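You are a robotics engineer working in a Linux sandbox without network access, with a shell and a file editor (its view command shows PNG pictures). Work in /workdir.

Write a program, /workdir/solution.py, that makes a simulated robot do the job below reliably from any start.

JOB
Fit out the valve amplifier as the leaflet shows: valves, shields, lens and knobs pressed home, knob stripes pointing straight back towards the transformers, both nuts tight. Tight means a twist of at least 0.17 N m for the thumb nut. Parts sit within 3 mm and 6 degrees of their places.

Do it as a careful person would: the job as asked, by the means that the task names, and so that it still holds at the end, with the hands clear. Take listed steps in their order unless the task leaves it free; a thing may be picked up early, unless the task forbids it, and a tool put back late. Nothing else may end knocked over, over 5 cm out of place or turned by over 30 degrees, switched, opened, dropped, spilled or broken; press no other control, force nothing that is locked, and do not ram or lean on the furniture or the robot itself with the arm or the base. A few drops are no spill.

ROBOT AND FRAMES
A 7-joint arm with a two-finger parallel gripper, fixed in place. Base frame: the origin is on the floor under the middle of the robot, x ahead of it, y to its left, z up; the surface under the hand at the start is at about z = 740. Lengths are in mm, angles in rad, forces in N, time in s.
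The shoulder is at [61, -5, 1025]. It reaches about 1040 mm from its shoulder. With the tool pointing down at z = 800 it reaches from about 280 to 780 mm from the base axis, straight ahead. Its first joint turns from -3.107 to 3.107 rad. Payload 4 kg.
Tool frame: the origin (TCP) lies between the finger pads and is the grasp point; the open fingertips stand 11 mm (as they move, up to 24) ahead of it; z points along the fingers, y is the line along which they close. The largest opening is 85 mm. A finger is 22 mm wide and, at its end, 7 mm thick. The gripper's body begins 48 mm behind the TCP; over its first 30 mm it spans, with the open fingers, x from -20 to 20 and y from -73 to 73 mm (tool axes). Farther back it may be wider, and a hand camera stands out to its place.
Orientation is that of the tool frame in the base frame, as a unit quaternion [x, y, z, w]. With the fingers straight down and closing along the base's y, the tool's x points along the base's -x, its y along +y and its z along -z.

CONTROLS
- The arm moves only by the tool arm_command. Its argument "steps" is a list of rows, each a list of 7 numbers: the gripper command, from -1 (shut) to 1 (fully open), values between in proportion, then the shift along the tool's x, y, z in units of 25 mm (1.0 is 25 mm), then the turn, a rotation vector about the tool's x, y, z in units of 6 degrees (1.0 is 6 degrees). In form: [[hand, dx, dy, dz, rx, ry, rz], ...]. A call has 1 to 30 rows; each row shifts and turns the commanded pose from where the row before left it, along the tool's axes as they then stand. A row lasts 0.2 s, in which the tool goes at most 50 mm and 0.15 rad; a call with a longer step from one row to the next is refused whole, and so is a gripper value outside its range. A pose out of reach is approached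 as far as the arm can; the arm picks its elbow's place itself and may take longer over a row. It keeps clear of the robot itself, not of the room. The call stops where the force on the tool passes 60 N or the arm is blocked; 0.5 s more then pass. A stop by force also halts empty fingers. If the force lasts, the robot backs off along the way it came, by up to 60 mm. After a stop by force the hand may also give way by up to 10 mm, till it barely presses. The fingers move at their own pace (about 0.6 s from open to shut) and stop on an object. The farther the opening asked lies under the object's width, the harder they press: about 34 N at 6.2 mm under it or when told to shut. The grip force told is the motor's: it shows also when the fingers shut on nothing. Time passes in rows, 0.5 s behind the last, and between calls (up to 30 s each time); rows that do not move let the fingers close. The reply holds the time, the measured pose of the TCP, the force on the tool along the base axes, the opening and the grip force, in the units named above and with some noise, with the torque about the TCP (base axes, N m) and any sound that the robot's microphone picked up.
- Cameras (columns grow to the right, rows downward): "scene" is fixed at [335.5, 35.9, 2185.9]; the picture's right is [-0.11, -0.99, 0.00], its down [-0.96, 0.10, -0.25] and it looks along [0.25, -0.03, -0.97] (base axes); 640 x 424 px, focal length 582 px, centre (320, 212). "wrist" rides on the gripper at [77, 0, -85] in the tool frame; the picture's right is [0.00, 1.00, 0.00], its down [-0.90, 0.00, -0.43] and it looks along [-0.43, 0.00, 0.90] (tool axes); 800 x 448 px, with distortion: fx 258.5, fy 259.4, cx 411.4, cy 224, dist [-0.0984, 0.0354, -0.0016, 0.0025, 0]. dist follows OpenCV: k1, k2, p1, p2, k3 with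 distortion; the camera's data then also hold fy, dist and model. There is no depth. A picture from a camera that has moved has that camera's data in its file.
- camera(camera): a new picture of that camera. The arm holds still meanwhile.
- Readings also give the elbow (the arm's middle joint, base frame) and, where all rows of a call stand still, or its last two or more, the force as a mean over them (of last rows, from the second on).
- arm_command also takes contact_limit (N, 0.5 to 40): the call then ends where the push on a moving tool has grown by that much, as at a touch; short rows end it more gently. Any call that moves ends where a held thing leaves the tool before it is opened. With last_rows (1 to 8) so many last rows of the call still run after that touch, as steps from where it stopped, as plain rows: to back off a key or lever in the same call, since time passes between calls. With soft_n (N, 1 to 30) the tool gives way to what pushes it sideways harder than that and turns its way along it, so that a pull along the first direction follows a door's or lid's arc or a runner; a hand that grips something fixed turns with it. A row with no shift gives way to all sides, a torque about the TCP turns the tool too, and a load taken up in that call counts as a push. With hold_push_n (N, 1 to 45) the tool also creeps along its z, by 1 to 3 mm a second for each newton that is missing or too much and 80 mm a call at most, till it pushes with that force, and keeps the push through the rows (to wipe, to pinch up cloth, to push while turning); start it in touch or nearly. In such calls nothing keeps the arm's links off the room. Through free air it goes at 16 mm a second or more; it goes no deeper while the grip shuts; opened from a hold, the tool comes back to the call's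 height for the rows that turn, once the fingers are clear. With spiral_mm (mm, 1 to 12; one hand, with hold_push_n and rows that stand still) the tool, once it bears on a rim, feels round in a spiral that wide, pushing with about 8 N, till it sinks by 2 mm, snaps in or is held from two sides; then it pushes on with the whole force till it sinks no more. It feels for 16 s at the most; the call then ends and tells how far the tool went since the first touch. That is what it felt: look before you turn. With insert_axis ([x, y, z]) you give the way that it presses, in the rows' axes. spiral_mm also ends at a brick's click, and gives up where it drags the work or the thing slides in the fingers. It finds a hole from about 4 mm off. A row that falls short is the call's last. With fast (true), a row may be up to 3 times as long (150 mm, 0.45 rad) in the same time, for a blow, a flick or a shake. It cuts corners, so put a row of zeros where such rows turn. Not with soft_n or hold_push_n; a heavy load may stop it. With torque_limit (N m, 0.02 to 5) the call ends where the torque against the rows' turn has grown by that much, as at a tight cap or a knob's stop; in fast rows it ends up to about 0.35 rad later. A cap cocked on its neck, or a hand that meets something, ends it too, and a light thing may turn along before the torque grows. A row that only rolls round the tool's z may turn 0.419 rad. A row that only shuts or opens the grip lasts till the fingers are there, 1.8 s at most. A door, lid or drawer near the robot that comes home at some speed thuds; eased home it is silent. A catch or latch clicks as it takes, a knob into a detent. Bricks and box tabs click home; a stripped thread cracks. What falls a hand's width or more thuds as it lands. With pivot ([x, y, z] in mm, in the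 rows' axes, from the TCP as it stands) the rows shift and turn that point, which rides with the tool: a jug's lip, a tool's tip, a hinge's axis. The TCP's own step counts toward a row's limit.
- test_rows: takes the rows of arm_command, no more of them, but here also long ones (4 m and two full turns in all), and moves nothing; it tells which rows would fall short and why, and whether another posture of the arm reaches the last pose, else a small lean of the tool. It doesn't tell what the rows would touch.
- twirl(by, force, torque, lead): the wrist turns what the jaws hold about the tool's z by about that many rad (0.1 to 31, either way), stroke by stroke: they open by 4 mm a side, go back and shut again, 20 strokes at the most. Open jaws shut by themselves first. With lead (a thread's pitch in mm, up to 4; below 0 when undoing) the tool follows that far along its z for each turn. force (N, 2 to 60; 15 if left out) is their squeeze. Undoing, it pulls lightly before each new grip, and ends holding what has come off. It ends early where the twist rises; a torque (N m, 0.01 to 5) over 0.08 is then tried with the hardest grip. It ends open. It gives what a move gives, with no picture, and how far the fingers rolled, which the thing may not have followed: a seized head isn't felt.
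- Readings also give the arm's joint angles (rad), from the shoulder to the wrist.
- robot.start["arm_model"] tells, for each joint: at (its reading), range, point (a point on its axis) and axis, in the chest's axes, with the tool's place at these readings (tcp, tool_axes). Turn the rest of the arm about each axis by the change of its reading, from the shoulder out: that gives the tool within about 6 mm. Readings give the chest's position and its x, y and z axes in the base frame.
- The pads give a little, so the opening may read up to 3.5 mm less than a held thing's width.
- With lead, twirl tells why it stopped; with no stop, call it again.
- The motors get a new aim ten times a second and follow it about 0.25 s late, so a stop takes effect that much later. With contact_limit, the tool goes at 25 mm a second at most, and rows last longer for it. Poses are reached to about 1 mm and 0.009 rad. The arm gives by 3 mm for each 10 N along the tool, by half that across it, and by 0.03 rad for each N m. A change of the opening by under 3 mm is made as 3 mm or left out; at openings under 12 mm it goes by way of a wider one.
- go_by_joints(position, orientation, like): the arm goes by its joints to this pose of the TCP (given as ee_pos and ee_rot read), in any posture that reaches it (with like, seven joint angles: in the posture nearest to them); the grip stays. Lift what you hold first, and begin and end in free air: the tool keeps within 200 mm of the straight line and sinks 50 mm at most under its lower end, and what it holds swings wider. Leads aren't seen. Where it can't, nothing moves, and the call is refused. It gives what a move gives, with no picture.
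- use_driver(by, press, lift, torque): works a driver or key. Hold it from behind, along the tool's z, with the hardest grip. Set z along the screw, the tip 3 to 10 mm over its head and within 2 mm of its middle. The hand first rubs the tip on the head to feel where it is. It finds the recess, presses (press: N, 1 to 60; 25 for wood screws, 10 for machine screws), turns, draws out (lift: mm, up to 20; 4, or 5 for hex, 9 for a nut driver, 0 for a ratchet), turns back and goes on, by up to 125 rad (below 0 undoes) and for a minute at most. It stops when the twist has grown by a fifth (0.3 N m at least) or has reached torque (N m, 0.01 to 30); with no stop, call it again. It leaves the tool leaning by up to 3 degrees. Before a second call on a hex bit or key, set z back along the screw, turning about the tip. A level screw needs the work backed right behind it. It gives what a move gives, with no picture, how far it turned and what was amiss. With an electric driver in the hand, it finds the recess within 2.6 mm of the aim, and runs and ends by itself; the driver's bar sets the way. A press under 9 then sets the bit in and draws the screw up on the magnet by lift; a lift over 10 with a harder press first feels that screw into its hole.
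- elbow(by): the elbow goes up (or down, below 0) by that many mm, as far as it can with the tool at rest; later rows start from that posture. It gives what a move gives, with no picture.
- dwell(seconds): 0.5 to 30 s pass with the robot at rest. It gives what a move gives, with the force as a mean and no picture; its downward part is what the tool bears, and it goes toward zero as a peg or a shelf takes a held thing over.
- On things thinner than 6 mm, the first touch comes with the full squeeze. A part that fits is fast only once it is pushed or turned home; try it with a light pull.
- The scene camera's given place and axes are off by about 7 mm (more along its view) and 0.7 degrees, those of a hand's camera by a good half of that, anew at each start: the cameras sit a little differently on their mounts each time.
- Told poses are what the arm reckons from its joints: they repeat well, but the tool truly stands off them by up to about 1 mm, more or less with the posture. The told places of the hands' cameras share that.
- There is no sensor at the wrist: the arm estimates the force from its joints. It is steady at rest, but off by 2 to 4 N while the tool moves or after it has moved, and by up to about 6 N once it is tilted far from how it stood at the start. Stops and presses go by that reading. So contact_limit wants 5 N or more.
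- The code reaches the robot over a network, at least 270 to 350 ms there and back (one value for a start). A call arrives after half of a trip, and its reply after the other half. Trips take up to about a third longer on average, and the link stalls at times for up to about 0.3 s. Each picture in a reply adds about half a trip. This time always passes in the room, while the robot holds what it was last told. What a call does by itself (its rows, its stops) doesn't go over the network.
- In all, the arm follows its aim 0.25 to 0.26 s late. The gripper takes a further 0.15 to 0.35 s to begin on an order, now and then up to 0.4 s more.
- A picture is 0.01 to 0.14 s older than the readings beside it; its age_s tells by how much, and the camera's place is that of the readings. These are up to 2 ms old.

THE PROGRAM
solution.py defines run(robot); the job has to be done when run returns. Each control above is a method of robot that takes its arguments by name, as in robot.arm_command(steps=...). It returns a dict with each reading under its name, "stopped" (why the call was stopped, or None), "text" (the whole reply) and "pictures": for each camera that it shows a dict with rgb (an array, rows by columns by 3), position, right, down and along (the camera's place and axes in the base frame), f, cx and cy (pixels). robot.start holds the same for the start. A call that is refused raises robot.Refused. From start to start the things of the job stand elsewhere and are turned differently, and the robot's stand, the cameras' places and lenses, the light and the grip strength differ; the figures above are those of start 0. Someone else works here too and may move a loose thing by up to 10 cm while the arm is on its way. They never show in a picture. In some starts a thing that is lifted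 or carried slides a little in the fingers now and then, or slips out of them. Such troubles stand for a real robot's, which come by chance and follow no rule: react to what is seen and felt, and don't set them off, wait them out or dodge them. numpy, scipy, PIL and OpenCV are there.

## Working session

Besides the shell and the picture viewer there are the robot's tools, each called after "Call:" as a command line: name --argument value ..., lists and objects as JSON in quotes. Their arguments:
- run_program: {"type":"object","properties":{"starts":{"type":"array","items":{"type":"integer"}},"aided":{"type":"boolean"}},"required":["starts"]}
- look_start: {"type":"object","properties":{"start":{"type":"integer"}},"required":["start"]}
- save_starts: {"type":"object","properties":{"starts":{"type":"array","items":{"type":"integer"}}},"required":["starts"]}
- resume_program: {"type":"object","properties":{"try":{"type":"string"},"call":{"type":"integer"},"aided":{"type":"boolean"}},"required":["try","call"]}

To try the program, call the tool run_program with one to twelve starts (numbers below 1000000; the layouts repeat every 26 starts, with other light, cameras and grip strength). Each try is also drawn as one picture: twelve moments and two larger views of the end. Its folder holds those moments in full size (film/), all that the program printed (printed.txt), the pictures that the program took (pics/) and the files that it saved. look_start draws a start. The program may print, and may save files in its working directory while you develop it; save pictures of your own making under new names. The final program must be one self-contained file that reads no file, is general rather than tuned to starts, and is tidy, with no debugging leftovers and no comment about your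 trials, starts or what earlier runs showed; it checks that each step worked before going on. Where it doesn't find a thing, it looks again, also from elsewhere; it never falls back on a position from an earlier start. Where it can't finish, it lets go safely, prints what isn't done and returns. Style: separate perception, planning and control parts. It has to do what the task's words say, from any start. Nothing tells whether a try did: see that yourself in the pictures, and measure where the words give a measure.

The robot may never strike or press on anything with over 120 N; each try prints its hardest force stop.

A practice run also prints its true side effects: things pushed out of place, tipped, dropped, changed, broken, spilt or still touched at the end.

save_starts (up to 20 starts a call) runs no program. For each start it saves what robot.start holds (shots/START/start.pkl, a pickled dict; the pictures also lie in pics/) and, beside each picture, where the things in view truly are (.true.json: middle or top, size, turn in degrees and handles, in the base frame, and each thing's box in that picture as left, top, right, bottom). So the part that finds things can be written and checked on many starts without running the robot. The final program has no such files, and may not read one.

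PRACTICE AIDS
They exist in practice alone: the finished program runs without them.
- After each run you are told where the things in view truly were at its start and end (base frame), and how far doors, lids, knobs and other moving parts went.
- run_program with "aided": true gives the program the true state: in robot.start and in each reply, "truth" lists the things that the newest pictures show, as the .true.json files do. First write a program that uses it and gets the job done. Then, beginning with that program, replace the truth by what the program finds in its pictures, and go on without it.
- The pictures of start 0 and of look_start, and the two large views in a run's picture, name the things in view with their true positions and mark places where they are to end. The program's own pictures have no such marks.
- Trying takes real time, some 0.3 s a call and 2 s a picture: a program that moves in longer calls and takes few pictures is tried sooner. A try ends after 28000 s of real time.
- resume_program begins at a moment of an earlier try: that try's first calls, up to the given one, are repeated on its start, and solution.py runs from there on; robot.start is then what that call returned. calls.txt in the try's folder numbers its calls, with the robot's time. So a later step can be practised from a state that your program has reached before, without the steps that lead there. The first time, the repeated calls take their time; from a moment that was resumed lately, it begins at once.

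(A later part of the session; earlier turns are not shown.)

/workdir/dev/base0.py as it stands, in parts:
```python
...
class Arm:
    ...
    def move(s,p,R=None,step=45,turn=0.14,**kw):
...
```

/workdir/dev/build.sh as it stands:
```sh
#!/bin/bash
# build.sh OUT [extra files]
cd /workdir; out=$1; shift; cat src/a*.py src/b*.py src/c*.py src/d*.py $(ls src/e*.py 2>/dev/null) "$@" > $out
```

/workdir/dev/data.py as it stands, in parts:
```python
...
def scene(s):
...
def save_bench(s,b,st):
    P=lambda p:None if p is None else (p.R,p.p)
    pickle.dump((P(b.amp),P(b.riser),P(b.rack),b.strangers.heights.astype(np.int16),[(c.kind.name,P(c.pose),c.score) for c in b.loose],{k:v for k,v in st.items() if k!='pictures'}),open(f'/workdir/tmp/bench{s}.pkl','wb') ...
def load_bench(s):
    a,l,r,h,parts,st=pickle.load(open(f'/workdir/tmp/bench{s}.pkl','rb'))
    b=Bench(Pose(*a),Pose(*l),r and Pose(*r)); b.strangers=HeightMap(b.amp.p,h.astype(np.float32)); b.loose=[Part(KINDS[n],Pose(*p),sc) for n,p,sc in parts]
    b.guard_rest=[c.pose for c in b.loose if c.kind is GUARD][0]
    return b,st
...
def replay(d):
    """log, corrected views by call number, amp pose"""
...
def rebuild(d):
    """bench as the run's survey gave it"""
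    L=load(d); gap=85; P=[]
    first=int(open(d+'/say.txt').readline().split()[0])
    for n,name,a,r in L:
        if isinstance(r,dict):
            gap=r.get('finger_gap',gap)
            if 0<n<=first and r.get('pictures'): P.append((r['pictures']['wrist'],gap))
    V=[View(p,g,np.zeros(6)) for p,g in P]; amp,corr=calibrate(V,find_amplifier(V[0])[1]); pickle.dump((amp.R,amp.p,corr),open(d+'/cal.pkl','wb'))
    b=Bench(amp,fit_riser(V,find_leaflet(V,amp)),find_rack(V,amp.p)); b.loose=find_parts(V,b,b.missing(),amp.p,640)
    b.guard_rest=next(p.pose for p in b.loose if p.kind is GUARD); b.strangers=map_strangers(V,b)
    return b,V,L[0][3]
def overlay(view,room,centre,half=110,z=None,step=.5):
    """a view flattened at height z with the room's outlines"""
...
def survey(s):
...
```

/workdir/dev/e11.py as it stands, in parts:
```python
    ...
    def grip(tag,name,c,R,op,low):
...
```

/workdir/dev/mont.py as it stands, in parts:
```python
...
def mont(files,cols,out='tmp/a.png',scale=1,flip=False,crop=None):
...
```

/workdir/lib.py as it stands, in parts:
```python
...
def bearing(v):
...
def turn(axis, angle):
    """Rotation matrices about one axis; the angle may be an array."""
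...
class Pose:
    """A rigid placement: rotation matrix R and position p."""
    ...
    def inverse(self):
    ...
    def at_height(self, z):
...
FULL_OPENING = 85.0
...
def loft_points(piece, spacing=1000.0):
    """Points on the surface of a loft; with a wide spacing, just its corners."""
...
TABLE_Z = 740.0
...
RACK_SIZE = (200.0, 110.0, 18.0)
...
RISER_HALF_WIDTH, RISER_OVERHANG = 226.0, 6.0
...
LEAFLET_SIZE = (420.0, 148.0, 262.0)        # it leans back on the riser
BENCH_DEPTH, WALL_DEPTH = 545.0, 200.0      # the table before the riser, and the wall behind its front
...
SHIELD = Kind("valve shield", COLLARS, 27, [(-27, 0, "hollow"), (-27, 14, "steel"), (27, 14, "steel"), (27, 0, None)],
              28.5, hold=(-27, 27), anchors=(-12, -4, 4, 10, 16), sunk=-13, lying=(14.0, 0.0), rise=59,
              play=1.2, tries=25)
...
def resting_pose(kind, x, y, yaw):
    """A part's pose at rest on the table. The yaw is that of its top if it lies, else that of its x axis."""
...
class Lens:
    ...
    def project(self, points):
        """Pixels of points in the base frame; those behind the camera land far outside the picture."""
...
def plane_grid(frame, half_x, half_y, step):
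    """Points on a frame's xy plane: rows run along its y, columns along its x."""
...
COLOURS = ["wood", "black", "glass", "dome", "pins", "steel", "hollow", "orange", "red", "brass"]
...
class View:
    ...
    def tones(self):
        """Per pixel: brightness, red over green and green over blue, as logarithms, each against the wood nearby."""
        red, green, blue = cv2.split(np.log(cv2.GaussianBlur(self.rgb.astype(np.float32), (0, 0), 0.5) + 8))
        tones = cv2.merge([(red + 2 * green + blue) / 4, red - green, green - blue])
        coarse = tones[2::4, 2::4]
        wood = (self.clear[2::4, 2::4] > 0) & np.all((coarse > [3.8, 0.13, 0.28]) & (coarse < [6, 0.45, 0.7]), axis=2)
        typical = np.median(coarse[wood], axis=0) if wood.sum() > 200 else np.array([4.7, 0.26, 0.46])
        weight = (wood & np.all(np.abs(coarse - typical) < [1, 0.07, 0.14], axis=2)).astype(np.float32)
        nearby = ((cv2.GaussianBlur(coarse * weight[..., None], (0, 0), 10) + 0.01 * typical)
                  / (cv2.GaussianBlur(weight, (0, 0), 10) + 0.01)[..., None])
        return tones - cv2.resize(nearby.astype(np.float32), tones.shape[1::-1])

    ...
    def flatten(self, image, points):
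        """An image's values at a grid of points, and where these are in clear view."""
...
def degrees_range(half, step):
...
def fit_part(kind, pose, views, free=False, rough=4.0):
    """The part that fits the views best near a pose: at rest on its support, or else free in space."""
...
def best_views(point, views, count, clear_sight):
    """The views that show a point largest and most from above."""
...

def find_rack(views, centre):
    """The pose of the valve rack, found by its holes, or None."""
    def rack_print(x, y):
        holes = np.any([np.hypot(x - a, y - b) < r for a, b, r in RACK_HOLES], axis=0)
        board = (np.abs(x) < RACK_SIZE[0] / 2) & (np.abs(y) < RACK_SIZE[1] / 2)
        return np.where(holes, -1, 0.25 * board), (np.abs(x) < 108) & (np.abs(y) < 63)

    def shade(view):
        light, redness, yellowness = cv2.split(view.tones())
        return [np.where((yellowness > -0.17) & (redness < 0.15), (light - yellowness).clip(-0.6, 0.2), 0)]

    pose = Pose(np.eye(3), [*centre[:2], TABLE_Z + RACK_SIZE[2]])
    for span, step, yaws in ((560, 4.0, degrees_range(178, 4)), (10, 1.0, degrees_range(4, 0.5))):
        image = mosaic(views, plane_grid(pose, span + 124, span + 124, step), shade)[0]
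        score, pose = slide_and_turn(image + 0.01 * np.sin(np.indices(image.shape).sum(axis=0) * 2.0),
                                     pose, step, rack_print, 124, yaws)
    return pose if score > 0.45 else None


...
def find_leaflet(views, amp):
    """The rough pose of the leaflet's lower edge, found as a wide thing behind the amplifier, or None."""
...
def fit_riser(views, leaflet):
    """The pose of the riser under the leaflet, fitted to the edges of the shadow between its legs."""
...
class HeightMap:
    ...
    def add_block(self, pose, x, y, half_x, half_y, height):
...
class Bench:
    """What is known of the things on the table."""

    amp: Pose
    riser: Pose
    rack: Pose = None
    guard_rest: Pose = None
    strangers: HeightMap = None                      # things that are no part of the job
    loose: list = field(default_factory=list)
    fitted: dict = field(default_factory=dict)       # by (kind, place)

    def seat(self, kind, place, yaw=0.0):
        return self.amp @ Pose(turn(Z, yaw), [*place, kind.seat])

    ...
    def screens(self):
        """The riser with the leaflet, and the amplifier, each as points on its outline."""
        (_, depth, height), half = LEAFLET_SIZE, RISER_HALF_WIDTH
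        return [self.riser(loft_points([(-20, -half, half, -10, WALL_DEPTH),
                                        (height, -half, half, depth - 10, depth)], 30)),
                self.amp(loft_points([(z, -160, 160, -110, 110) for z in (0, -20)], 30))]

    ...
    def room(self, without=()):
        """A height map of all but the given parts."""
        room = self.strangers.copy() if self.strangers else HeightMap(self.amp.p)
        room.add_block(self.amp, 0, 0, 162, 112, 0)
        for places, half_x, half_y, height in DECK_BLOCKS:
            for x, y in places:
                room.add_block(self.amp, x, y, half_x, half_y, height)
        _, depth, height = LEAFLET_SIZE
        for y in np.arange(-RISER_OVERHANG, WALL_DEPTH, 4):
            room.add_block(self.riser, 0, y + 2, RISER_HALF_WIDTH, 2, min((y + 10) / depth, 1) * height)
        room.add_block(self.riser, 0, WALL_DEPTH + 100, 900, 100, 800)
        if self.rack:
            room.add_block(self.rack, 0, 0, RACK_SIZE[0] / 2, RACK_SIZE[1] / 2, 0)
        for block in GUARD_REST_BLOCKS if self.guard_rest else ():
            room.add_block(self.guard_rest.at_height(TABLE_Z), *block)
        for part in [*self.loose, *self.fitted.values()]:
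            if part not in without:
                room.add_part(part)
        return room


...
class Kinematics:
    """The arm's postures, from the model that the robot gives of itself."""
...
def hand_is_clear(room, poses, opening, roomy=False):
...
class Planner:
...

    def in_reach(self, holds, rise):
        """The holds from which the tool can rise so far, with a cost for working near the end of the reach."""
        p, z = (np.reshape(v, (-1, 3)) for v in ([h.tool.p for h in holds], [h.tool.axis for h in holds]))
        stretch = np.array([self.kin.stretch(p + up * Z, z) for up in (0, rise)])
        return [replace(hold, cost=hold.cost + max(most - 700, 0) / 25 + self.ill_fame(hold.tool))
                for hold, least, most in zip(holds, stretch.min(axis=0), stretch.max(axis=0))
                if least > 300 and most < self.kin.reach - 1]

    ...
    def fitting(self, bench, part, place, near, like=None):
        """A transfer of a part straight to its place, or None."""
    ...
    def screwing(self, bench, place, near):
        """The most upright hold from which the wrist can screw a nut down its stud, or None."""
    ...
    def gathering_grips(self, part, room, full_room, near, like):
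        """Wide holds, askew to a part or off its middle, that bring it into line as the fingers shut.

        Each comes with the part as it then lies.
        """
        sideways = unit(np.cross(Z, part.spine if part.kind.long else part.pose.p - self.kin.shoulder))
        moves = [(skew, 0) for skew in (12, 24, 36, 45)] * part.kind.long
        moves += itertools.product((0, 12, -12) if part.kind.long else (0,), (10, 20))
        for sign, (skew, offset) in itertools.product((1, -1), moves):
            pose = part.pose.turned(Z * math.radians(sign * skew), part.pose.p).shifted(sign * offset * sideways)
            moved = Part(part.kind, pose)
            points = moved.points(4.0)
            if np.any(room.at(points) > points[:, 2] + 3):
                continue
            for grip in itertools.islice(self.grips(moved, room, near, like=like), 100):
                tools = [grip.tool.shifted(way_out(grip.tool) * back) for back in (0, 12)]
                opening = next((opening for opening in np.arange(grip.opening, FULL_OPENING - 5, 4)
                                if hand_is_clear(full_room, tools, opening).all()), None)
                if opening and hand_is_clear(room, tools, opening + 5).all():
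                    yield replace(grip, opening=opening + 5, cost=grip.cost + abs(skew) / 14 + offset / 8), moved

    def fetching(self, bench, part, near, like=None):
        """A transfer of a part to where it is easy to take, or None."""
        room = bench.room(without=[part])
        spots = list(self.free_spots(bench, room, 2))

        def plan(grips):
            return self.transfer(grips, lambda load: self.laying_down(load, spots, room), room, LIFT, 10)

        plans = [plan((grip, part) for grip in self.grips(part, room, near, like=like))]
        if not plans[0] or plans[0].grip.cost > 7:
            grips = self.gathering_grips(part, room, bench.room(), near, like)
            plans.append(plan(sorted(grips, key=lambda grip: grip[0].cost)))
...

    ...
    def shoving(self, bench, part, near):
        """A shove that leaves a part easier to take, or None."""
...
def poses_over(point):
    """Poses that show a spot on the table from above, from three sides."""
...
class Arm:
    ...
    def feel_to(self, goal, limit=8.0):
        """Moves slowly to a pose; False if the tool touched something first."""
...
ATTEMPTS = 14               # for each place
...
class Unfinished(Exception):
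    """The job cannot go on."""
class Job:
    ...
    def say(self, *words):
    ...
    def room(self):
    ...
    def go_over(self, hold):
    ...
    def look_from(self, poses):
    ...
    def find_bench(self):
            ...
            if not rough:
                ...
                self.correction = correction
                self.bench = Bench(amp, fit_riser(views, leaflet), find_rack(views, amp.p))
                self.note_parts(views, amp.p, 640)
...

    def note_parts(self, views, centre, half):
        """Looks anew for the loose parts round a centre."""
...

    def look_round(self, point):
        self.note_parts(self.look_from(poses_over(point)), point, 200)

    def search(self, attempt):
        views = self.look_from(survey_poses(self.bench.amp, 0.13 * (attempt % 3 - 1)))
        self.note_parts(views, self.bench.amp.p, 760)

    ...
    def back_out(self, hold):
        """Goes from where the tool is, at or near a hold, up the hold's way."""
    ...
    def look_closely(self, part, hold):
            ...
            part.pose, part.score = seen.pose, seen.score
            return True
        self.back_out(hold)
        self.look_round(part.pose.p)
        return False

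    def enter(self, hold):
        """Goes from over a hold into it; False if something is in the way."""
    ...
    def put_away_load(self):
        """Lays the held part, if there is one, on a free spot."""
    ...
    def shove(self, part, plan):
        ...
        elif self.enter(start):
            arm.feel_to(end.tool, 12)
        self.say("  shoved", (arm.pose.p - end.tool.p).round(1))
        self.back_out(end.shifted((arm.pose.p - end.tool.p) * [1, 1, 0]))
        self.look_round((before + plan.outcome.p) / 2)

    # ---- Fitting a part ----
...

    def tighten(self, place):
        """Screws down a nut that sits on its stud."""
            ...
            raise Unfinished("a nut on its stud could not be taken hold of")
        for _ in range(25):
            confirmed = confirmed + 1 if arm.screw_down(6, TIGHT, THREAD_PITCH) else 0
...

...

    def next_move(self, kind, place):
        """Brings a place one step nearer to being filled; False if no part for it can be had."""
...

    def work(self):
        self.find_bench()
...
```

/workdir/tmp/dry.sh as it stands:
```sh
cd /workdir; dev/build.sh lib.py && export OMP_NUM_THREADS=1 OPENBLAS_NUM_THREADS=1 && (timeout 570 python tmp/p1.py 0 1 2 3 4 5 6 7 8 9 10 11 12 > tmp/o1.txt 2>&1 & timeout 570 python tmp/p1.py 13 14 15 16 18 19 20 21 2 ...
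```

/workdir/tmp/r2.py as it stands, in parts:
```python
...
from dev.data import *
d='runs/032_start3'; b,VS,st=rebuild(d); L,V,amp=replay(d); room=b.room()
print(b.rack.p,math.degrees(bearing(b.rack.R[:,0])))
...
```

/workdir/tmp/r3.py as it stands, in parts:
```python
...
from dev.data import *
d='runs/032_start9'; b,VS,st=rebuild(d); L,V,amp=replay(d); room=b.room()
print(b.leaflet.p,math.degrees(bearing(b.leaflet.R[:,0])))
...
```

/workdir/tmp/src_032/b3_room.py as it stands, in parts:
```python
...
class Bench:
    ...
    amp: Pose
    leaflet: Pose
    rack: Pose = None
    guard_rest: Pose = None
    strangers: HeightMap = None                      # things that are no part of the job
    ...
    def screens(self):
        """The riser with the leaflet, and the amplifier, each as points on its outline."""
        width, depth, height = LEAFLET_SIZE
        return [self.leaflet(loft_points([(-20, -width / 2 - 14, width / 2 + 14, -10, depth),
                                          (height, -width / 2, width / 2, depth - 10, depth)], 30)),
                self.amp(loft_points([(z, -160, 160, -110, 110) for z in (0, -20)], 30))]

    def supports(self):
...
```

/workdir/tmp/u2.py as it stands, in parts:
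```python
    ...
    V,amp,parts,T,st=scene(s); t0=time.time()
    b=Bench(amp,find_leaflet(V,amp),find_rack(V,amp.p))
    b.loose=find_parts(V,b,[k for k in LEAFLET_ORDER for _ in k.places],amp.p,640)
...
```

View /workdir/tmp/a.png

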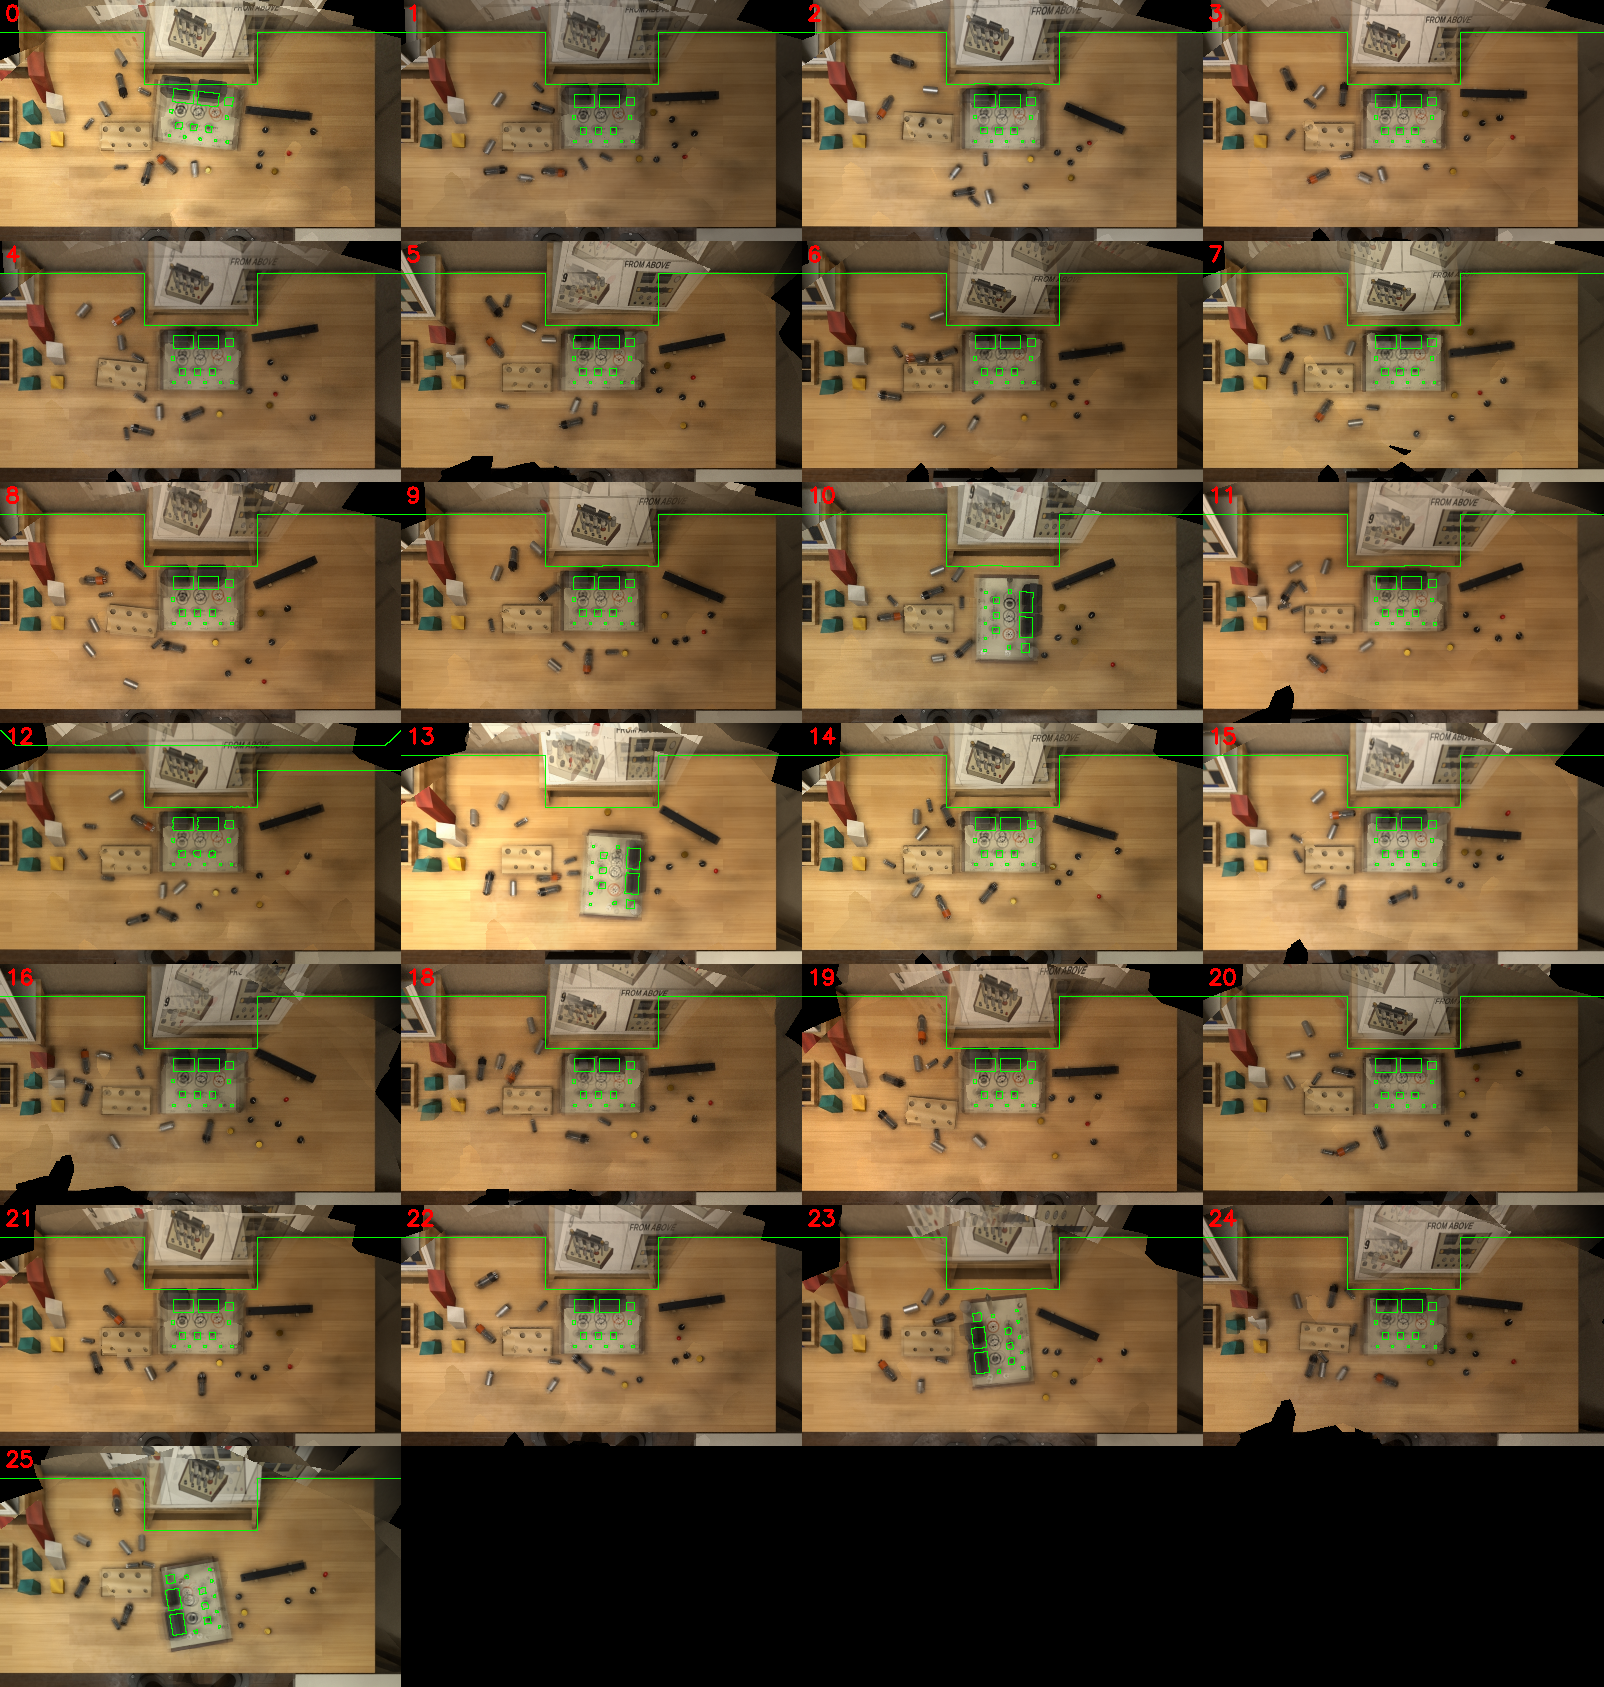

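```bash
cd /workdir && python - <<'E'
p='src/b3_room.py'; s=open(p).read()
s=s.replace('''        room.add_block(self.riser, 0, WALL_DEPTH + 100, 900, 100, 800)
''','''        for x in range(-700, 701, 100):
            room.add_block(self.riser, x, WALL_DEPTH + 30, 50, 30, 800)
''')
s=s.replace('''def find_rack(views, centre):
    """The pose of the valve rack, found by its holes, or None."""''','''def find_rack(views, guess, span, spread):
    """The pose of the valve rack, found by its holes within a span and so many degrees of a guess; or None."""''')
s=s.replace('''    pose = Pose(np.eye(3), [*centre[:2], TABLE_Z + RACK_SIZE[2]])
    for span, step, yaws in ((560, 4.0, degrees_range(178, 4)), (10, 1.0, degrees_range(4, 0.5))):''','''    pose = guess.at_height(TABLE_Z + RACK_SIZE[2])
    for span, step, yaws in ((span, 4.0, degrees_range(spread, 4)), (10, 1.0, degrees_range(4, 0.5))):''')
open(p,'w').write(s)
p='src/c3_planner.py'; s=open(p).read()
old=s[s.index("                opening = next((opening for opening in np.arange(grip.opening"):s.index("    def fetching(")]
s=s.replace(old,'''                swept = itertools.takewhile(lambda opening: hand_is_clear(room, tools, opening).all(),
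                                            np.arange(grip.opening, FULL_OPENING, 5))
                opening = next((wider for opening, wider in itertools.pairwise(swept)
                                if hand_is_clear(full_room, tools, opening).all()), None)
                if opening:
                    yield replace(grip, opening=opening, cost=grip.cost + abs(skew) / 14 + offset / 8), moved

''')
open(p,'w').write(s)
p='src/e_job.py'; s=open(p).read()
s=s.replace("find_rack(views, amp.p))","find_rack(views, amp, 560, 178))")
s=s.replace('''    def look_round(self, point):
        self.note_parts(self.look_from(poses_over(point)), point, 200)
''','''    def look_round(self, point):
        views, rack = self.look_from(poses_over(point)), self.bench.rack
        if views and rack and np.linalg.norm(rack.p - point) < 200:
            self.bench.rack = find_rack(views, rack, 40, 16) or rack
        self.note_parts(views, point, 200)
''')
open(p,'w').write(s)
E
sed -i 's/find_rack(V,amp.p)/find_rack(V,amp,560,178)/' dev/data.py tmp/u2.py; sed -i 's/Bench(amp,find_leaflet(V,amp),/Bench(amp,fit_riser(V,find_leaflet(V,amp)),/' tmp/u2.py; dev/build.sh lib.py
cat > tmp/r10.py <<'E'
import sys; sys.path.insert(0,'.')
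from dev.data import *
L,V,amp=replay('runs/032_start3'); r=Pose(turn(Z,-math.pi/2),[608.88,236.55,758])
for cs in ((159,161,164),(178,180,183)):
    q=find_rack([V[c] for c in cs],r,40,16); print(q and (q.p,math.degrees(bearing(q.R[:,0]))))
L,V,amp=replay('runs/032_start9'); ims=[]
for c,pose in ((449,(882,247,-133)),(452,(882,247,-133)),(591,(948,288,-72-90)),(594,(948,288,-72-90)),(377,(882,247,-133)),(379,(882,247,-133))):
    v=V[c]; p=resting_pose(SHIELD,pose[0],pose[1],math.radians(pose[2])); px=v.lens.project(p.p).astype(int)
    part=fit_part(SHIELD,p,[v]); print(c,part.score,part.pose.p,v.tones()[px[1],px[0]])
    cr=lambda a:cv2.resize(a[px[1]-50:px[1]+50,px[0]-50:px[0]+50],None,fx=2.6,fy=2.6)
    lay=np.split(v.colours,len(COLOURS))
    ims.append(np.hstack([cr(v.rgb[...,::-1]),cr(cv2.merge([lay[5],lay[0],lay[1]]))]))
mont(ims,2)
E
python tmp/r10.py
```

```text
(array([603.32, 232.85, 758.  ]), -91.0)
(array([597.36, 228.82, 758.  ]), -92.5)
449 0.34976684919027623 [883.91 242.19 754.  ] [ 0.33 -0.13 -0.24]
452 0.0 [882. 247. 754.] [-0.05 -0.12 -0.2 ]
591 0.3969665178354074 [945.91 282.57 754.  ] [ 0.46 -0.12 -0.19]
594 0.5925662887899408 [948.91 284.75 754.  ] [-0.14 -0.16 -0.29]
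377 0.6606089206980648 [881.63 247.53 754.  ] [ 0.66 -0.24 -0.39]
379 0.6704294128242074 [881.21 248.53 754.  ] [ 0.93 -0.25 -0.41]
```

View /workdir/tmp/a.png

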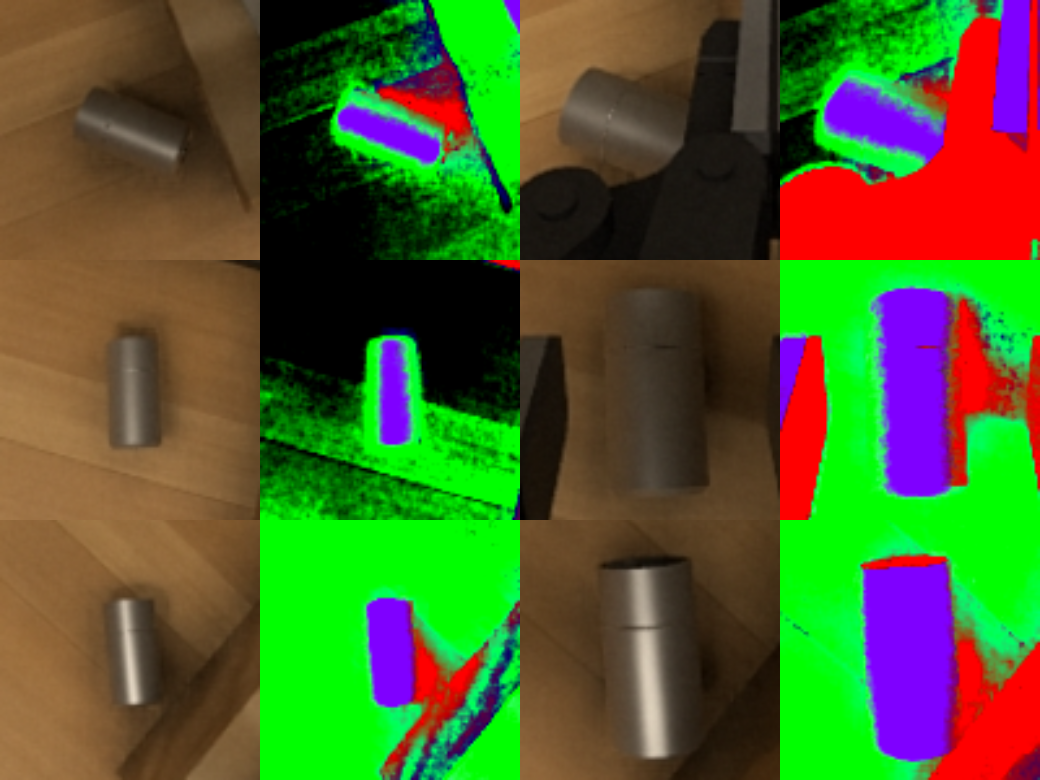

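```bash
cd /workdir && cat > tmp/r11.py <<'E'
import sys; sys.path.insert(0,'.')
from dev.data import *
def raw(v):
    red, green, blue = cv2.split(np.log(cv2.GaussianBlur(v.rgb.astype(np.float32), (0, 0), 0.5) + 8))
    return cv2.merge([(red + 2 * green + blue) / 4, red - green, green - blue])
for s in (0,2,5,9,13,12,6,23):
    V,amp,st=survey(s); r=fit_riser(V,find_leaflet(V,amp)); W=[];T=[];TT=[]
    for v in V:
        t=raw(v)
        g=plane_grid(r@Pose(turn(X,math.pi/2),[-400,200,0]),120,80,5); val,cl=v.flatten(t,g); W+=list(val[cl])
        g=plane_grid(r@Pose(np.eye(3),[-350,120,-110]),80,50,5); val,cl=v.flatten(t,g); T+=list(val[cl])
        c=t[2::4,2::4]; wood = (v.clear[2::4, 2::4] > 0) & np.all((c > [3.8, 0.13, 0.28]) & (c < [6, 0.45, 0.7]), axis=2); TT.append(np.median(c[wood],0))
    print(s,'wall',np.percentile(W,[10,50,90],axis=0).T.round(2).tolist() if W else None,'\n  table',np.percentile(T,[10,50,90],axis=0).T.astype(float).round(2).tolist(),'\n  typ',np.min(TT,0),np.max(TT,0))
L,V,amp=replay('runs/032_start9')
for c in (449,591,594,377,379):
    c_=raw(V[c])[2::4,2::4]; wood = (V[c].clear[2::4, 2::4] > 0) & np.all((c_ > [3.8, 0.13, 0.28]) & (c_ < [6, 0.45, 0.7]), axis=2)
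    print(c,np.histogram(c_[wood][:,2],np.arange(.28,.71,.03))[0])
E
python tmp/r11.py | sed -E 's/([0-9]\.[0-9]{2})[0-9]+/\1/g'
```

```text
0 wall [[4.7, 4.93, 5.46], [0.04, 0.16, 0.18], [0.12, 0.29, 0.31]] 
  table [[4.74, 5.06, 5.3], [0.07, 0.23, 0.27], [0.16, 0.48, 0.55]] 
  typ [4.71 0.22 0.41] [5.23 0.26 0.49]
2 wall [[4.59, 4.72, 5.34], [0.05, 0.15, 0.16], [0.08, 0.23, 0.24]] 
  table [[4.25, 4.88, 5.17], [0.05, 0.23, 0.27], [0.09, 0.43, 0.49]] 
  typ [4.59 0.22 0.37] [5.06 0.26 0.44]
5 wall [[4.39, 4.54, 4.81], [0.1, 0.18, 0.2], [0.21, 0.29, 0.3]] 
  table [[4.3, 4.69, 4.88], [0.1, 0.28, 0.32], [0.2, 0.5, 0.56]] 
  typ [4.46 0.26 0.43] [4.82 0.3  0.51]
9 wall [[4.48, 4.61, 5.21], [0.1, 0.2, 0.21], [0.15, 0.31, 0.32]] 
  table [[4.52, 4.76, 4.93], [0.11, 0.29, 0.33], [0.21, 0.51, 0.57]] 
  typ [4.35 0.27 0.44] [4.85 0.3  0.52]
13 wall [[4.85, 5.06, 5.52], [0.02, 0.1, 0.19], [0.14, 0.21, 0.31]] 
  table [[5.02, 5.16, 5.31], [0.09, 0.26, 0.3], [0.21, 0.51, 0.55]] 
  typ [4.82 0.24 0.43] [5.2  0.28 0.51]
12 wall [[4.44, 4.57, 5.17], [0.08, 0.18, 0.2], [0.17, 0.32, 0.35]] 
  table [[4.61, 4.76, 5.01], [0.1, 0.27, 0.32], [0.21, 0.54, 0.6]] 
  typ [4.36 0.26 0.47] [4.85 0.29 0.54]
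6 wall [[4.39, 4.52, 5.12], [0.09, 0.19, 0.2], [0.15, 0.3, 0.32]] 
  table [[4.54, 4.68, 4.97], [0.1, 0.29, 0.33], [0.19, 0.51, 0.57]] 
  typ [4.28 0.27 0.44] [4.79 0.3  0.52]
23 wall [[4.51, 4.63, 5.1], [0.1, 0.2, 0.21], [0.15, 0.28, 0.3]] 
  table [[4.69, 4.8, 4.92], [0.25, 0.29, 0.32], [0.46, 0.5, 0.54]] 
  typ [4.49 0.25 0.42] [4.9  0.31 0.49]
449 [4970  918  113   83  175  256  340  607  889  480  128   65   96   86]
591 [4927  931  347  359  458  426  688 1008  609  291  134  134  127   89]
594 [4386 1216   63   41  247  523  988 1886 2351 1274  372  178  114   78]
377 [2490  674  285  446  888 1967 1907 1665 1063  498  140   79   58   38]
379 [2218  339   76  207 1189 1833 2066 2272 2061 1345  478  185  201  180]
```

```bash
cd /workdir && python - <<'E'
p='src/b1_view.py'; s=open(p).read()
s=s.replace('''        typical = np.median(coarse[wood], axis=0) if wood.sum() > 200 else np.array([4.7, 0.26, 0.46])
''','''        typical = np.array([4.7, 0.26, 0.46])
        if wood.sum() > 200:
            wood &= coarse[..., 2] > np.percentile(coarse[wood, 2], 92) - 0.17      # the wall is greyer
            typical = np.median(coarse[wood], axis=0)
''')
open(p,'w').write(s)
p='src/e_job.py'; s=open(p).read()
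s=s.replace('''            return True
        self.back_out(hold)
        self.look_round(part.pose.p)
        return False
''','''            return True
        self.planner.mishaps.append(hold.tool)
        self.back_out(hold)
        self.look_round(part.pose.p)
        return False
''')
s=s.replace('''            arm.feel_to(end.tool, 12)
        self.say("  shoved", (arm.pose.p - end.tool.p).round(1))
''','''            arm.feel_to(end.tool, 12)
        if np.linalg.norm(arm.pose.p - start.tool.p) < np.linalg.norm(arm.pose.p - end.tool.p):
            self.planner.mishaps.append(start.tool)
        self.say("  shoved", (arm.pose.p - end.tool.p).round(1))
''')
old=s[s.index("    def next_move("):s.index("    def work(")]
new='''    def moves(self, kind, place, shove_first):
        """Moves that would bring a place a step nearer to being filled, the most promising first."""
        planner, bench, near = self.planner, self.bench, self.arm.joints
        parts = sorted((part for part in bench.loose if part.kind is kind),
                       key=lambda part: (part not in self.fetched, planner.trouble_at(part.pose.p)))
        last_resorts = []
        if parts and shove_first:
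            yield self.shove, parts[0], planner.shoving(bench, parts[0], near)
        for part in parts:
            direct = planner.fitting(bench, part, place, near)
            if direct and (direct.cost < 8 or part in self.fetched):
                yield self.install, part, place, direct
            fetch = None if part in self.fetched else planner.fetching(bench, part, near)
            if fetch and fetch.grip.cost < 10:
                yield self.fetch, part, fetch
            last_resorts += [(self.install, part, place, direct), (self.fetch, part, fetch)]
        for part in parts:
            yield self.shove, part, planner.shoving(bench, part, near)
        yield from last_resorts

    def fill(self, kind, place):
        setbacks = 0
        for attempt in range(ATTEMPTS):
            missing, mishaps = len(self.bench.missing()), len(self.planner.mishaps)
            moves = self.moves(kind, place, shove_first=setbacks % 3 == 2)
            action, *arguments = next((move for move in moves if move[-1]), [None])
            if action:
                self.say(kind.name, place, {"install": "fit"}.get(action.__name__, action.__name__), arguments[0].pose.p[:2].round(), round(getattr(arguments[-1], "cost", 0), 1))
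                action(*arguments)
                self.put_away_load()
            if (kind, place) in self.bench.fitted:
                return
            setbacks = setbacks + 1 if len(self.planner.mishaps) > mishaps else 0
            if not action or len(self.bench.missing()) > missing:
                self.say(f"{kind.name} search")
                self.search(attempt)
        raise Unfinished(f"a {kind.name} could not be found or fitted")

'''
s=s.replace(old,new)
old=s[s.index("    def tighten("):s.index("        for _ in range(25):")]
new='''    def straddle_nut(self, place):
        """Brings the open fingers round a nut that sits on its stud; gives the hold."""
        for _ in range(4):
            hold = self.planner.screwing(self.bench, place, self.arm.joints)
            if not hold:
                break
            if self.go_over(hold):
                if self.enter(hold):
                    return hold
                self.back_out(hold)
            self.planner.mishaps.append(hold.tool)
        raise Unfinished("a nut on its stud could not be taken hold of")

    def tighten(self, place):
        """Screws down a nut that sits on its stud."""
        arm, hold, confirmed = self.arm, self.straddle_nut(place), 0
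'''
s=s.replace(old,new)
open(p,'w').write(s)
p='src/c3_planner.py'; s=open(p).read()
s=s.replace('''    def in_reach(self, holds, rise):''','''    def trouble_at(self, point):
        """A measure of how hard it is to work at a point: by what went wrong there, and by its distance."""
        return (sum(np.linalg.norm(point - pose.p) < 70 for pose in self.mishaps) // 3
                + np.linalg.norm(point - self.kin.shoulder) / 1000)

    def in_reach(self, holds, rise):''')
open(p,'w').write(s)
E
dev/build.sh lib.py; python tmp/r10.py; cat tmp/p1.py; export OMP_NUM_THREADS=1; (python tmp/u2.py 0 1 2 3 4 5 6 7 8 9 10 11 12 > tmp/o1.txt & python tmp/u2.py 13 14 15 16 18 19 20 21 22 23 24 25 > tmp/o2.txt; wait; cat tmp/o1.txt tmp/o2.txt); nproc
```

```text
(array([603.32, 232.85, 758.  ]), -91.0)
(array([597.36, 228.83, 758.  ]), -92.5)
449 0.5951397303031556 [880.85 250.1  754.  ] [ 0.24 -0.22 -0.38]
452 0.0 [882. 247. 754.] [-0.14 -0.2  -0.34]
591 0.8715983021825257 [948.14 287.67 754.  ] [ 0.26 -0.22 -0.36]
594 0.6256975012307762 [948.69 285.62 754.  ] [-0.14 -0.17 -0.32]
377 0.6869127145131242 [881.69 247.54 754.  ] [ 0.69 -0.24 -0.4 ]
379 0.6740785859082107 [881.15 248.55 754.  ] [ 0.93 -0.25 -0.41]
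import sys,time; sys.path.insert(0,'.')
from dev.data import *
def dry(s,verbose=False):
    b,st=load_bench(s); kin=Kinematics(st); pl=Planner(kin); q=np.array(st['joint angles']); out=[]; t0=time.time(); nr=0
    for kind in LEAFLET_ORDER:
        o=[]
        for place in sorted(kind.places,key=lambda p:-np.linalg.norm(b.amp([*p,0])-kin.shoulder)):
            tag=''; moved=set()
            for attempt in range(8):
                cands=sorted([p for p in b.loose if p.kind is kind],key=lambda p:np.linalg.norm(p.pose.p-kin.shoulder))
                part=cands[0]; done=False
                pr=pl.fitting(b,part,place,q)
                if pr and (pr.cost<8 or part in moved): done=True
                else:
                    pf=None if part in moved else pl.fetching(b,part,q)
                    if pf and pf.grip.cost<10: pr=pf; moved.add(part)
                    else:
                        sh=None if part in moved else pl.shoving(b,part,q)
                        if sh:
                            d=sh.outcome.p-part.pose.p; tag+=f"{'T' if sh.on_top else 'S'}{np.linalg.norm(d):.0f}>"
                            if verbose: print('shove',kind.name,part.pose.p.round(),d.round(),sh.on_top,sh.start.tool.axis.round(2),round(sh.start.cost,1),round(math.degrees(angle_between(d,part.spine))))
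                            part.pose=sh.outcome; continue
                        if pf: pr=pf; moved.add(part)
                        elif pr: done=True
                if not pr: tag+='NONE'+str(cands[0].pose.p.round()[:2]); b.loose.remove(cands[0]); b.fitted[kind,place]=Part(kind,b.seat(kind,place)); break
                g,r,load=pr.grip,pr.release,pr.load; room=b.room(without=[part])
                q1=kin.posture(g.way[-1],g.posture,5.)[0]; q2=kin.posture(r.way[-1],r.posture,5.)[0]
                R1=pl.route(q,q1,room,85,None); R2=pl.route(q1,q2,room,kind.width,load)
                if verbose:
                    t=part.pose.inverse()@g.tool
                    print(kind.name,place,done,part.pose.p.round(),'slant',round(math.degrees(angle_between(t.axis,-Z))),'roll',round(math.degrees(math.asin(g.tool.R[2,1]))),'load',load.pose.p.round(1),'open',g.opening-kind.width,r.opening-kind.width,'rel z',r.tool.axis.round(2),'camz',g.tool.R[2,0].round(2),round(g.cost,1),round(r.cost,1))
                    if R1 is None: print('  !',q.round(1),q1.round(1))
                    if R2 is None: print('  !!',q1.round(1),q2.round(1))
                q=q2
                tag+=('' if done else 'f' if abs((g.tool@load.pose).axis@part.pose.axis)>.999 else 'w%d_'%round(math.degrees(angle_between((g.tool@load.pose).axis,part.pose.axis))))+(f'{pr.cost:.0f}' if pr.cost>6.5 else '.')+''.join('!' if R is None else '' for R in (R1,R2))
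                part.pose=r.tool@load.pose
                if done: b.loose.remove(part); b.fitted[kind,place]=part; break
                tag+='>'
            o.append(tag)
        out.append(kind.name[:2]+' '+' '.join(o))
    print(s,f'{time.time()-t0:.0f}s',' | '.join(out),flush=True)
if __name__=='__main__':
    for s in sys.argv[1:]: dry(int(s.strip('v')),'v' in s)
0 n=17 15s:
1 n=17 13s:
2 n=17 13s: outpu 0.79 d3.6; recti 0.73 d3.2; small 0.65 d2.3 tilt24/25;
3 n=17 14s: valve 0.77 d2.8; outpu 0.76 d3.7; outpu 0.69 d3.1;
4 n=17 13s:
5 n=17 13s:
6 n=17 14s: small 0.78 d3.4; valve 0.77 d3.4; small 0.66 d3.5;
7 n=17 15s:
8 n=17 13s:
9 n=17 13s:
10 n=17 12s: thumb 0.86 d2.6; outpu 0.85 d3.1; knob 0.84 d2.6; valve 0.82 d2.7; valve 0.76 d3.8; valve 0.76 d4.6;
11 n=17 12s:
12 n=17 16s: outpu 0.72 d2.5;
13 n=17 15s: outpu 0.73 d2.6; valve 0.66 d7.3;
14 n=17 14s:
15 n=17 13s: valve 0.81 d3.0; lamp  0.59 d2.5;
16 n=17 13s:
18 n=17 13s: outpu 0.75 d3.2;
19 n=17 13s: small 0.65 d3.0;
20 n=17 13s: outpu 0.74 d2.5; valve 0.70 d3.2; small 0.65 d2.9;
21 n=17 14s: valve 0.68 d3.5;
22 n=17 14s: outpu 0.78 d2.7;
23 n=17 14s: small 0.66 d1.0 tilt22/26;
24 n=17 13s: small 0.58 d3.5; valve 0.56 d1.9;
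25 n=17 14s: valve 0.77 d2.6;
1
```

```bash
cd /workdir && bash tmp/dry.sh
```

```text
0 22s ou . f.>. | re 7 | sm . 7 f7>. | va . f.>. w36_.>. | va . | th . . | kn . . . . | la .
1 19s ou . f.>. | re . | sm f.>. f.>. w36_.>. | va . 7 . | va . | th . . | kn . . . 7 | la .
2 19s ou . w24_.>. | re f.>. | sm . 8 . | va . . f.>. | va . | th . . | kn . . . . | la .
3 18s ou . f.>. | re 7 | sm w12_.>. 7 f.>. | va . 7 f.>. | va . | th . . | kn . . . . | la .
4 16s ou . . | re f.>7 | sm . 7 f7>. | va . . w36_.>. | va . | th . . | kn . . . . | la .
5 13s ou . f.>. | re . | sm . 7 . | va . f.>. 7 | va . | th . . | kn . 7 . . | la .
6 14s ou . f.>. | re f.>. | sm f.>. . . | va 8 . f.>. | va . | th . . | kn . . . . | la .
7 12s ou . . | re 7 | sm . 8 f.>. | va . f.>. 7 | va . | th . . | kn . . . . | la .
8 15s ou . 7 | re f.>7 | sm . f.>. f.>. | va . f.>. . | va . | th . . | kn . . . . | la .
9 23s ou f.>. f.>. | re 7 | sm . f.>. f.>. | va . f.>. T40>w12_10>. | va . | th . . | kn . . . . | la .
10 14s ou 7 . | re . | sm . f.>. f.>. | va . f.>. f.>. | va . | th . . | kn . . . f.>. | la .
11 17s ou f.>. 7 | re . | sm f.>. f.>. f.>. | va 7 f.>. . | va . | th . . | kn . . f.>. . | la .
12 23s ou . . | re f.>7 | sm S85>. . f.>. | va . f.>. w36_.>. | va . | th . . | kn . . . . | la .
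13 14s ou 7 . | re f.>. | sm f.>. . . | va . f.>. . | va . | th . . | kn . . . . | la .
14 14s ou . f.>. | re 7 | sm 7 . 7 | va . . . | va . | th . . | kn . . . . | la .
15 16s ou . . | re f.>7 | sm . f.>. f.>. | va . f.>. f.>. | va . | th . . | kn . . . . | la .
16 24s ou . 7 | re . | sm f.>. . w24_.>. | va . 8 . | va f8>. | th . . | kn . 7 . f.>. | la .
18 19s ou . 7 | re 8 | sm f.>7 8 . | va f.>. f.>. w36_.!>. | va . | th . . | kn . . . . | la .
19 19s ou . f.>. | re f.>. | sm f.>. f.>. w24_.>. | va . 7 . | va . | th . . | kn . . . . | la .
20 12s ou f.>. 7 | re . | sm 7 . f.>. | va . . . | va . | th . . | kn . . . . | la .
21 16s ou 8 f.>. | re f.>7 | sm f.>. f.>. . | va . . NONE[973. 241.] | va . | th . . | kn . . . . | la .
22 18s ou . w45_7>. | re 7 | sm 7 f.>. f.>. | va . . . | va . | th . . | kn . . . . | la .
23 30s ou T15>f.>. f.>. | re 7 | sm T15>f.>. . f.>. | va . w36_.>. f.>. | va . | th . . | kn . . . . | la .
24 20s ou 8 . | re . | sm S130>. S65>f.>. S150>f.>. | va 7 . . | va . | th . . | kn . . . . | la .
25 24s ou . 7 | re . | sm . T15>T10>. T40>. | va f.>. . f.>. | va . | th . . | kn . . . . | la .
```

```bash
cd /workdir && python - <<'E'
p='src/b3_room.py'; s=open(p).read()
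s=s.replace("    riser: Pose\n","    leaflet: Pose\n    riser: Pose\n")
old=s[s.index("        _, depth, height = LEAFLET_SIZE\n        for y in"):s.index("        for x in range(-700")]
s=s.replace(old,'''        width, depth, height = LEAFLET_SIZE
        for y in np.arange(-4, WALL_DEPTH, 4):
            room.add_block(self.leaflet, 0, y + 2, width / 2 + 3, 2, min((y + 8) / depth, 1) * height)
        room.add_block(self.riser, 0, WALL_DEPTH / 2, RISER_HALF_WIDTH, WALL_DEPTH / 2 + RISER_OVERHANG, 2)
''')
s=s.replace('''        (_, depth, height), half = LEAFLET_SIZE, RISER_HALF_WIDTH
        return [self.riser(loft_points([(-20, -half, half, -10, WALL_DEPTH),
                                        (height, -half, half, depth - 10, depth)], 30)),''','''        width, depth, height = LEAFLET_SIZE
        return [self.riser(loft_points([(-20, -RISER_HALF_WIDTH, RISER_HALF_WIDTH, -10, WALL_DEPTH),
                                        (height, -width / 2, width / 2, depth - 10, depth)], 30)),''')
open(p,'w').write(s)
p='src/e_job.py'; s=open(p).read()
s=s.replace("Bench(amp, fit_riser(views, leaflet),","Bench(amp, leaflet, fit_riser(views, leaflet),")
open(p,'w').write(s)
p='dev/data.py'; s=open(p).read()
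s=s.replace("P(b.riser),","P(b.leaflet),P(b.riser),").replace("a,l,r,h,parts,st=","a,l,ri,r,h,parts,st=").replace("Pose(*l),r and","Pose(*l),Pose(*ri),r and").replace("b=Bench(amp,fit_riser(V,find_leaflet(V,amp)),","lf=find_leaflet(V,amp); b=Bench(amp,lf,fit_riser(V,lf),")
open(p,'w').write(s)
p='tmp/u2.py'; s=open(p).read()
s=s.replace("b=Bench(amp,fit_riser(V,find_leaflet(V,amp)),","lf=find_leaflet(V,amp); b=Bench(amp,lf,fit_riser(V,lf),")
open(p,'w').write(s)
E
dev/build.sh lib.py; export OMP_NUM_THREADS=1; (python tmp/u2.py 0 1 2 3 4 5 6 7 > tmp/o1.txt & python tmp/u2.py 8 9 10 11 12 13 14 15 > tmp/o3.txt & python tmp/u2.py 16 18 19 20 21 22 23 24 25 > tmp/o2.txt; wait); python tmp/p1.py 21v | grep -i -E "shield|^21"; cat > tmp/r12.py <<'E'
import sys; sys.path.insert(0,'.')
from dev.data import *
b,st=load_bench(21); V,*_=scene(21); part=max((p for p in b.loose if p.kind is SHIELD),key=lambda p:p.pose.p[0])
print(b.riser.inverse()(part.pose.p),b.leaflet.inverse()(part.pose.p),part.spine,Kinematics(st).shoulder,Kinematics(st).reach,Kinematics(st).hand)
v=best_views(part.pose.p,V,2,b.room().clear_sight)
mont([overlay(x,b.room(),part.pose.p,200,step=.7) for x in v],2)
E
python tmp/r12.py
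```

```text
valve shield (-75, -42) True [535. 191. 754.] slant 68 roll -7 load [ 2.5 -0.  19.5] open 14.0 14.0 rel z [ 0.36 -0.85 -0.38] camz 0.38 4.8 0.7
valve shield (45, -42) True [911. 347. 754.] slant 45 roll 0 load [ 0.6 -0.  18.2] open 14.0 14.0 rel z [ 0.5   0.5  -0.71] camz 0.71 3.3 0.5
21 18s ou 8 f.>. | re f.>7 | sm f.>. f.>. . | va . . NONE[973. 241.] | va . | th . . | kn . . . . | la .
[-249.24   96.33  -96.  ] [-252.     94.27  -96.  ] [ 0.9  -0.43 -0.  ] [  60.     -0.08 1024.9 ] 729.0894655110642 309.4999924809067
```

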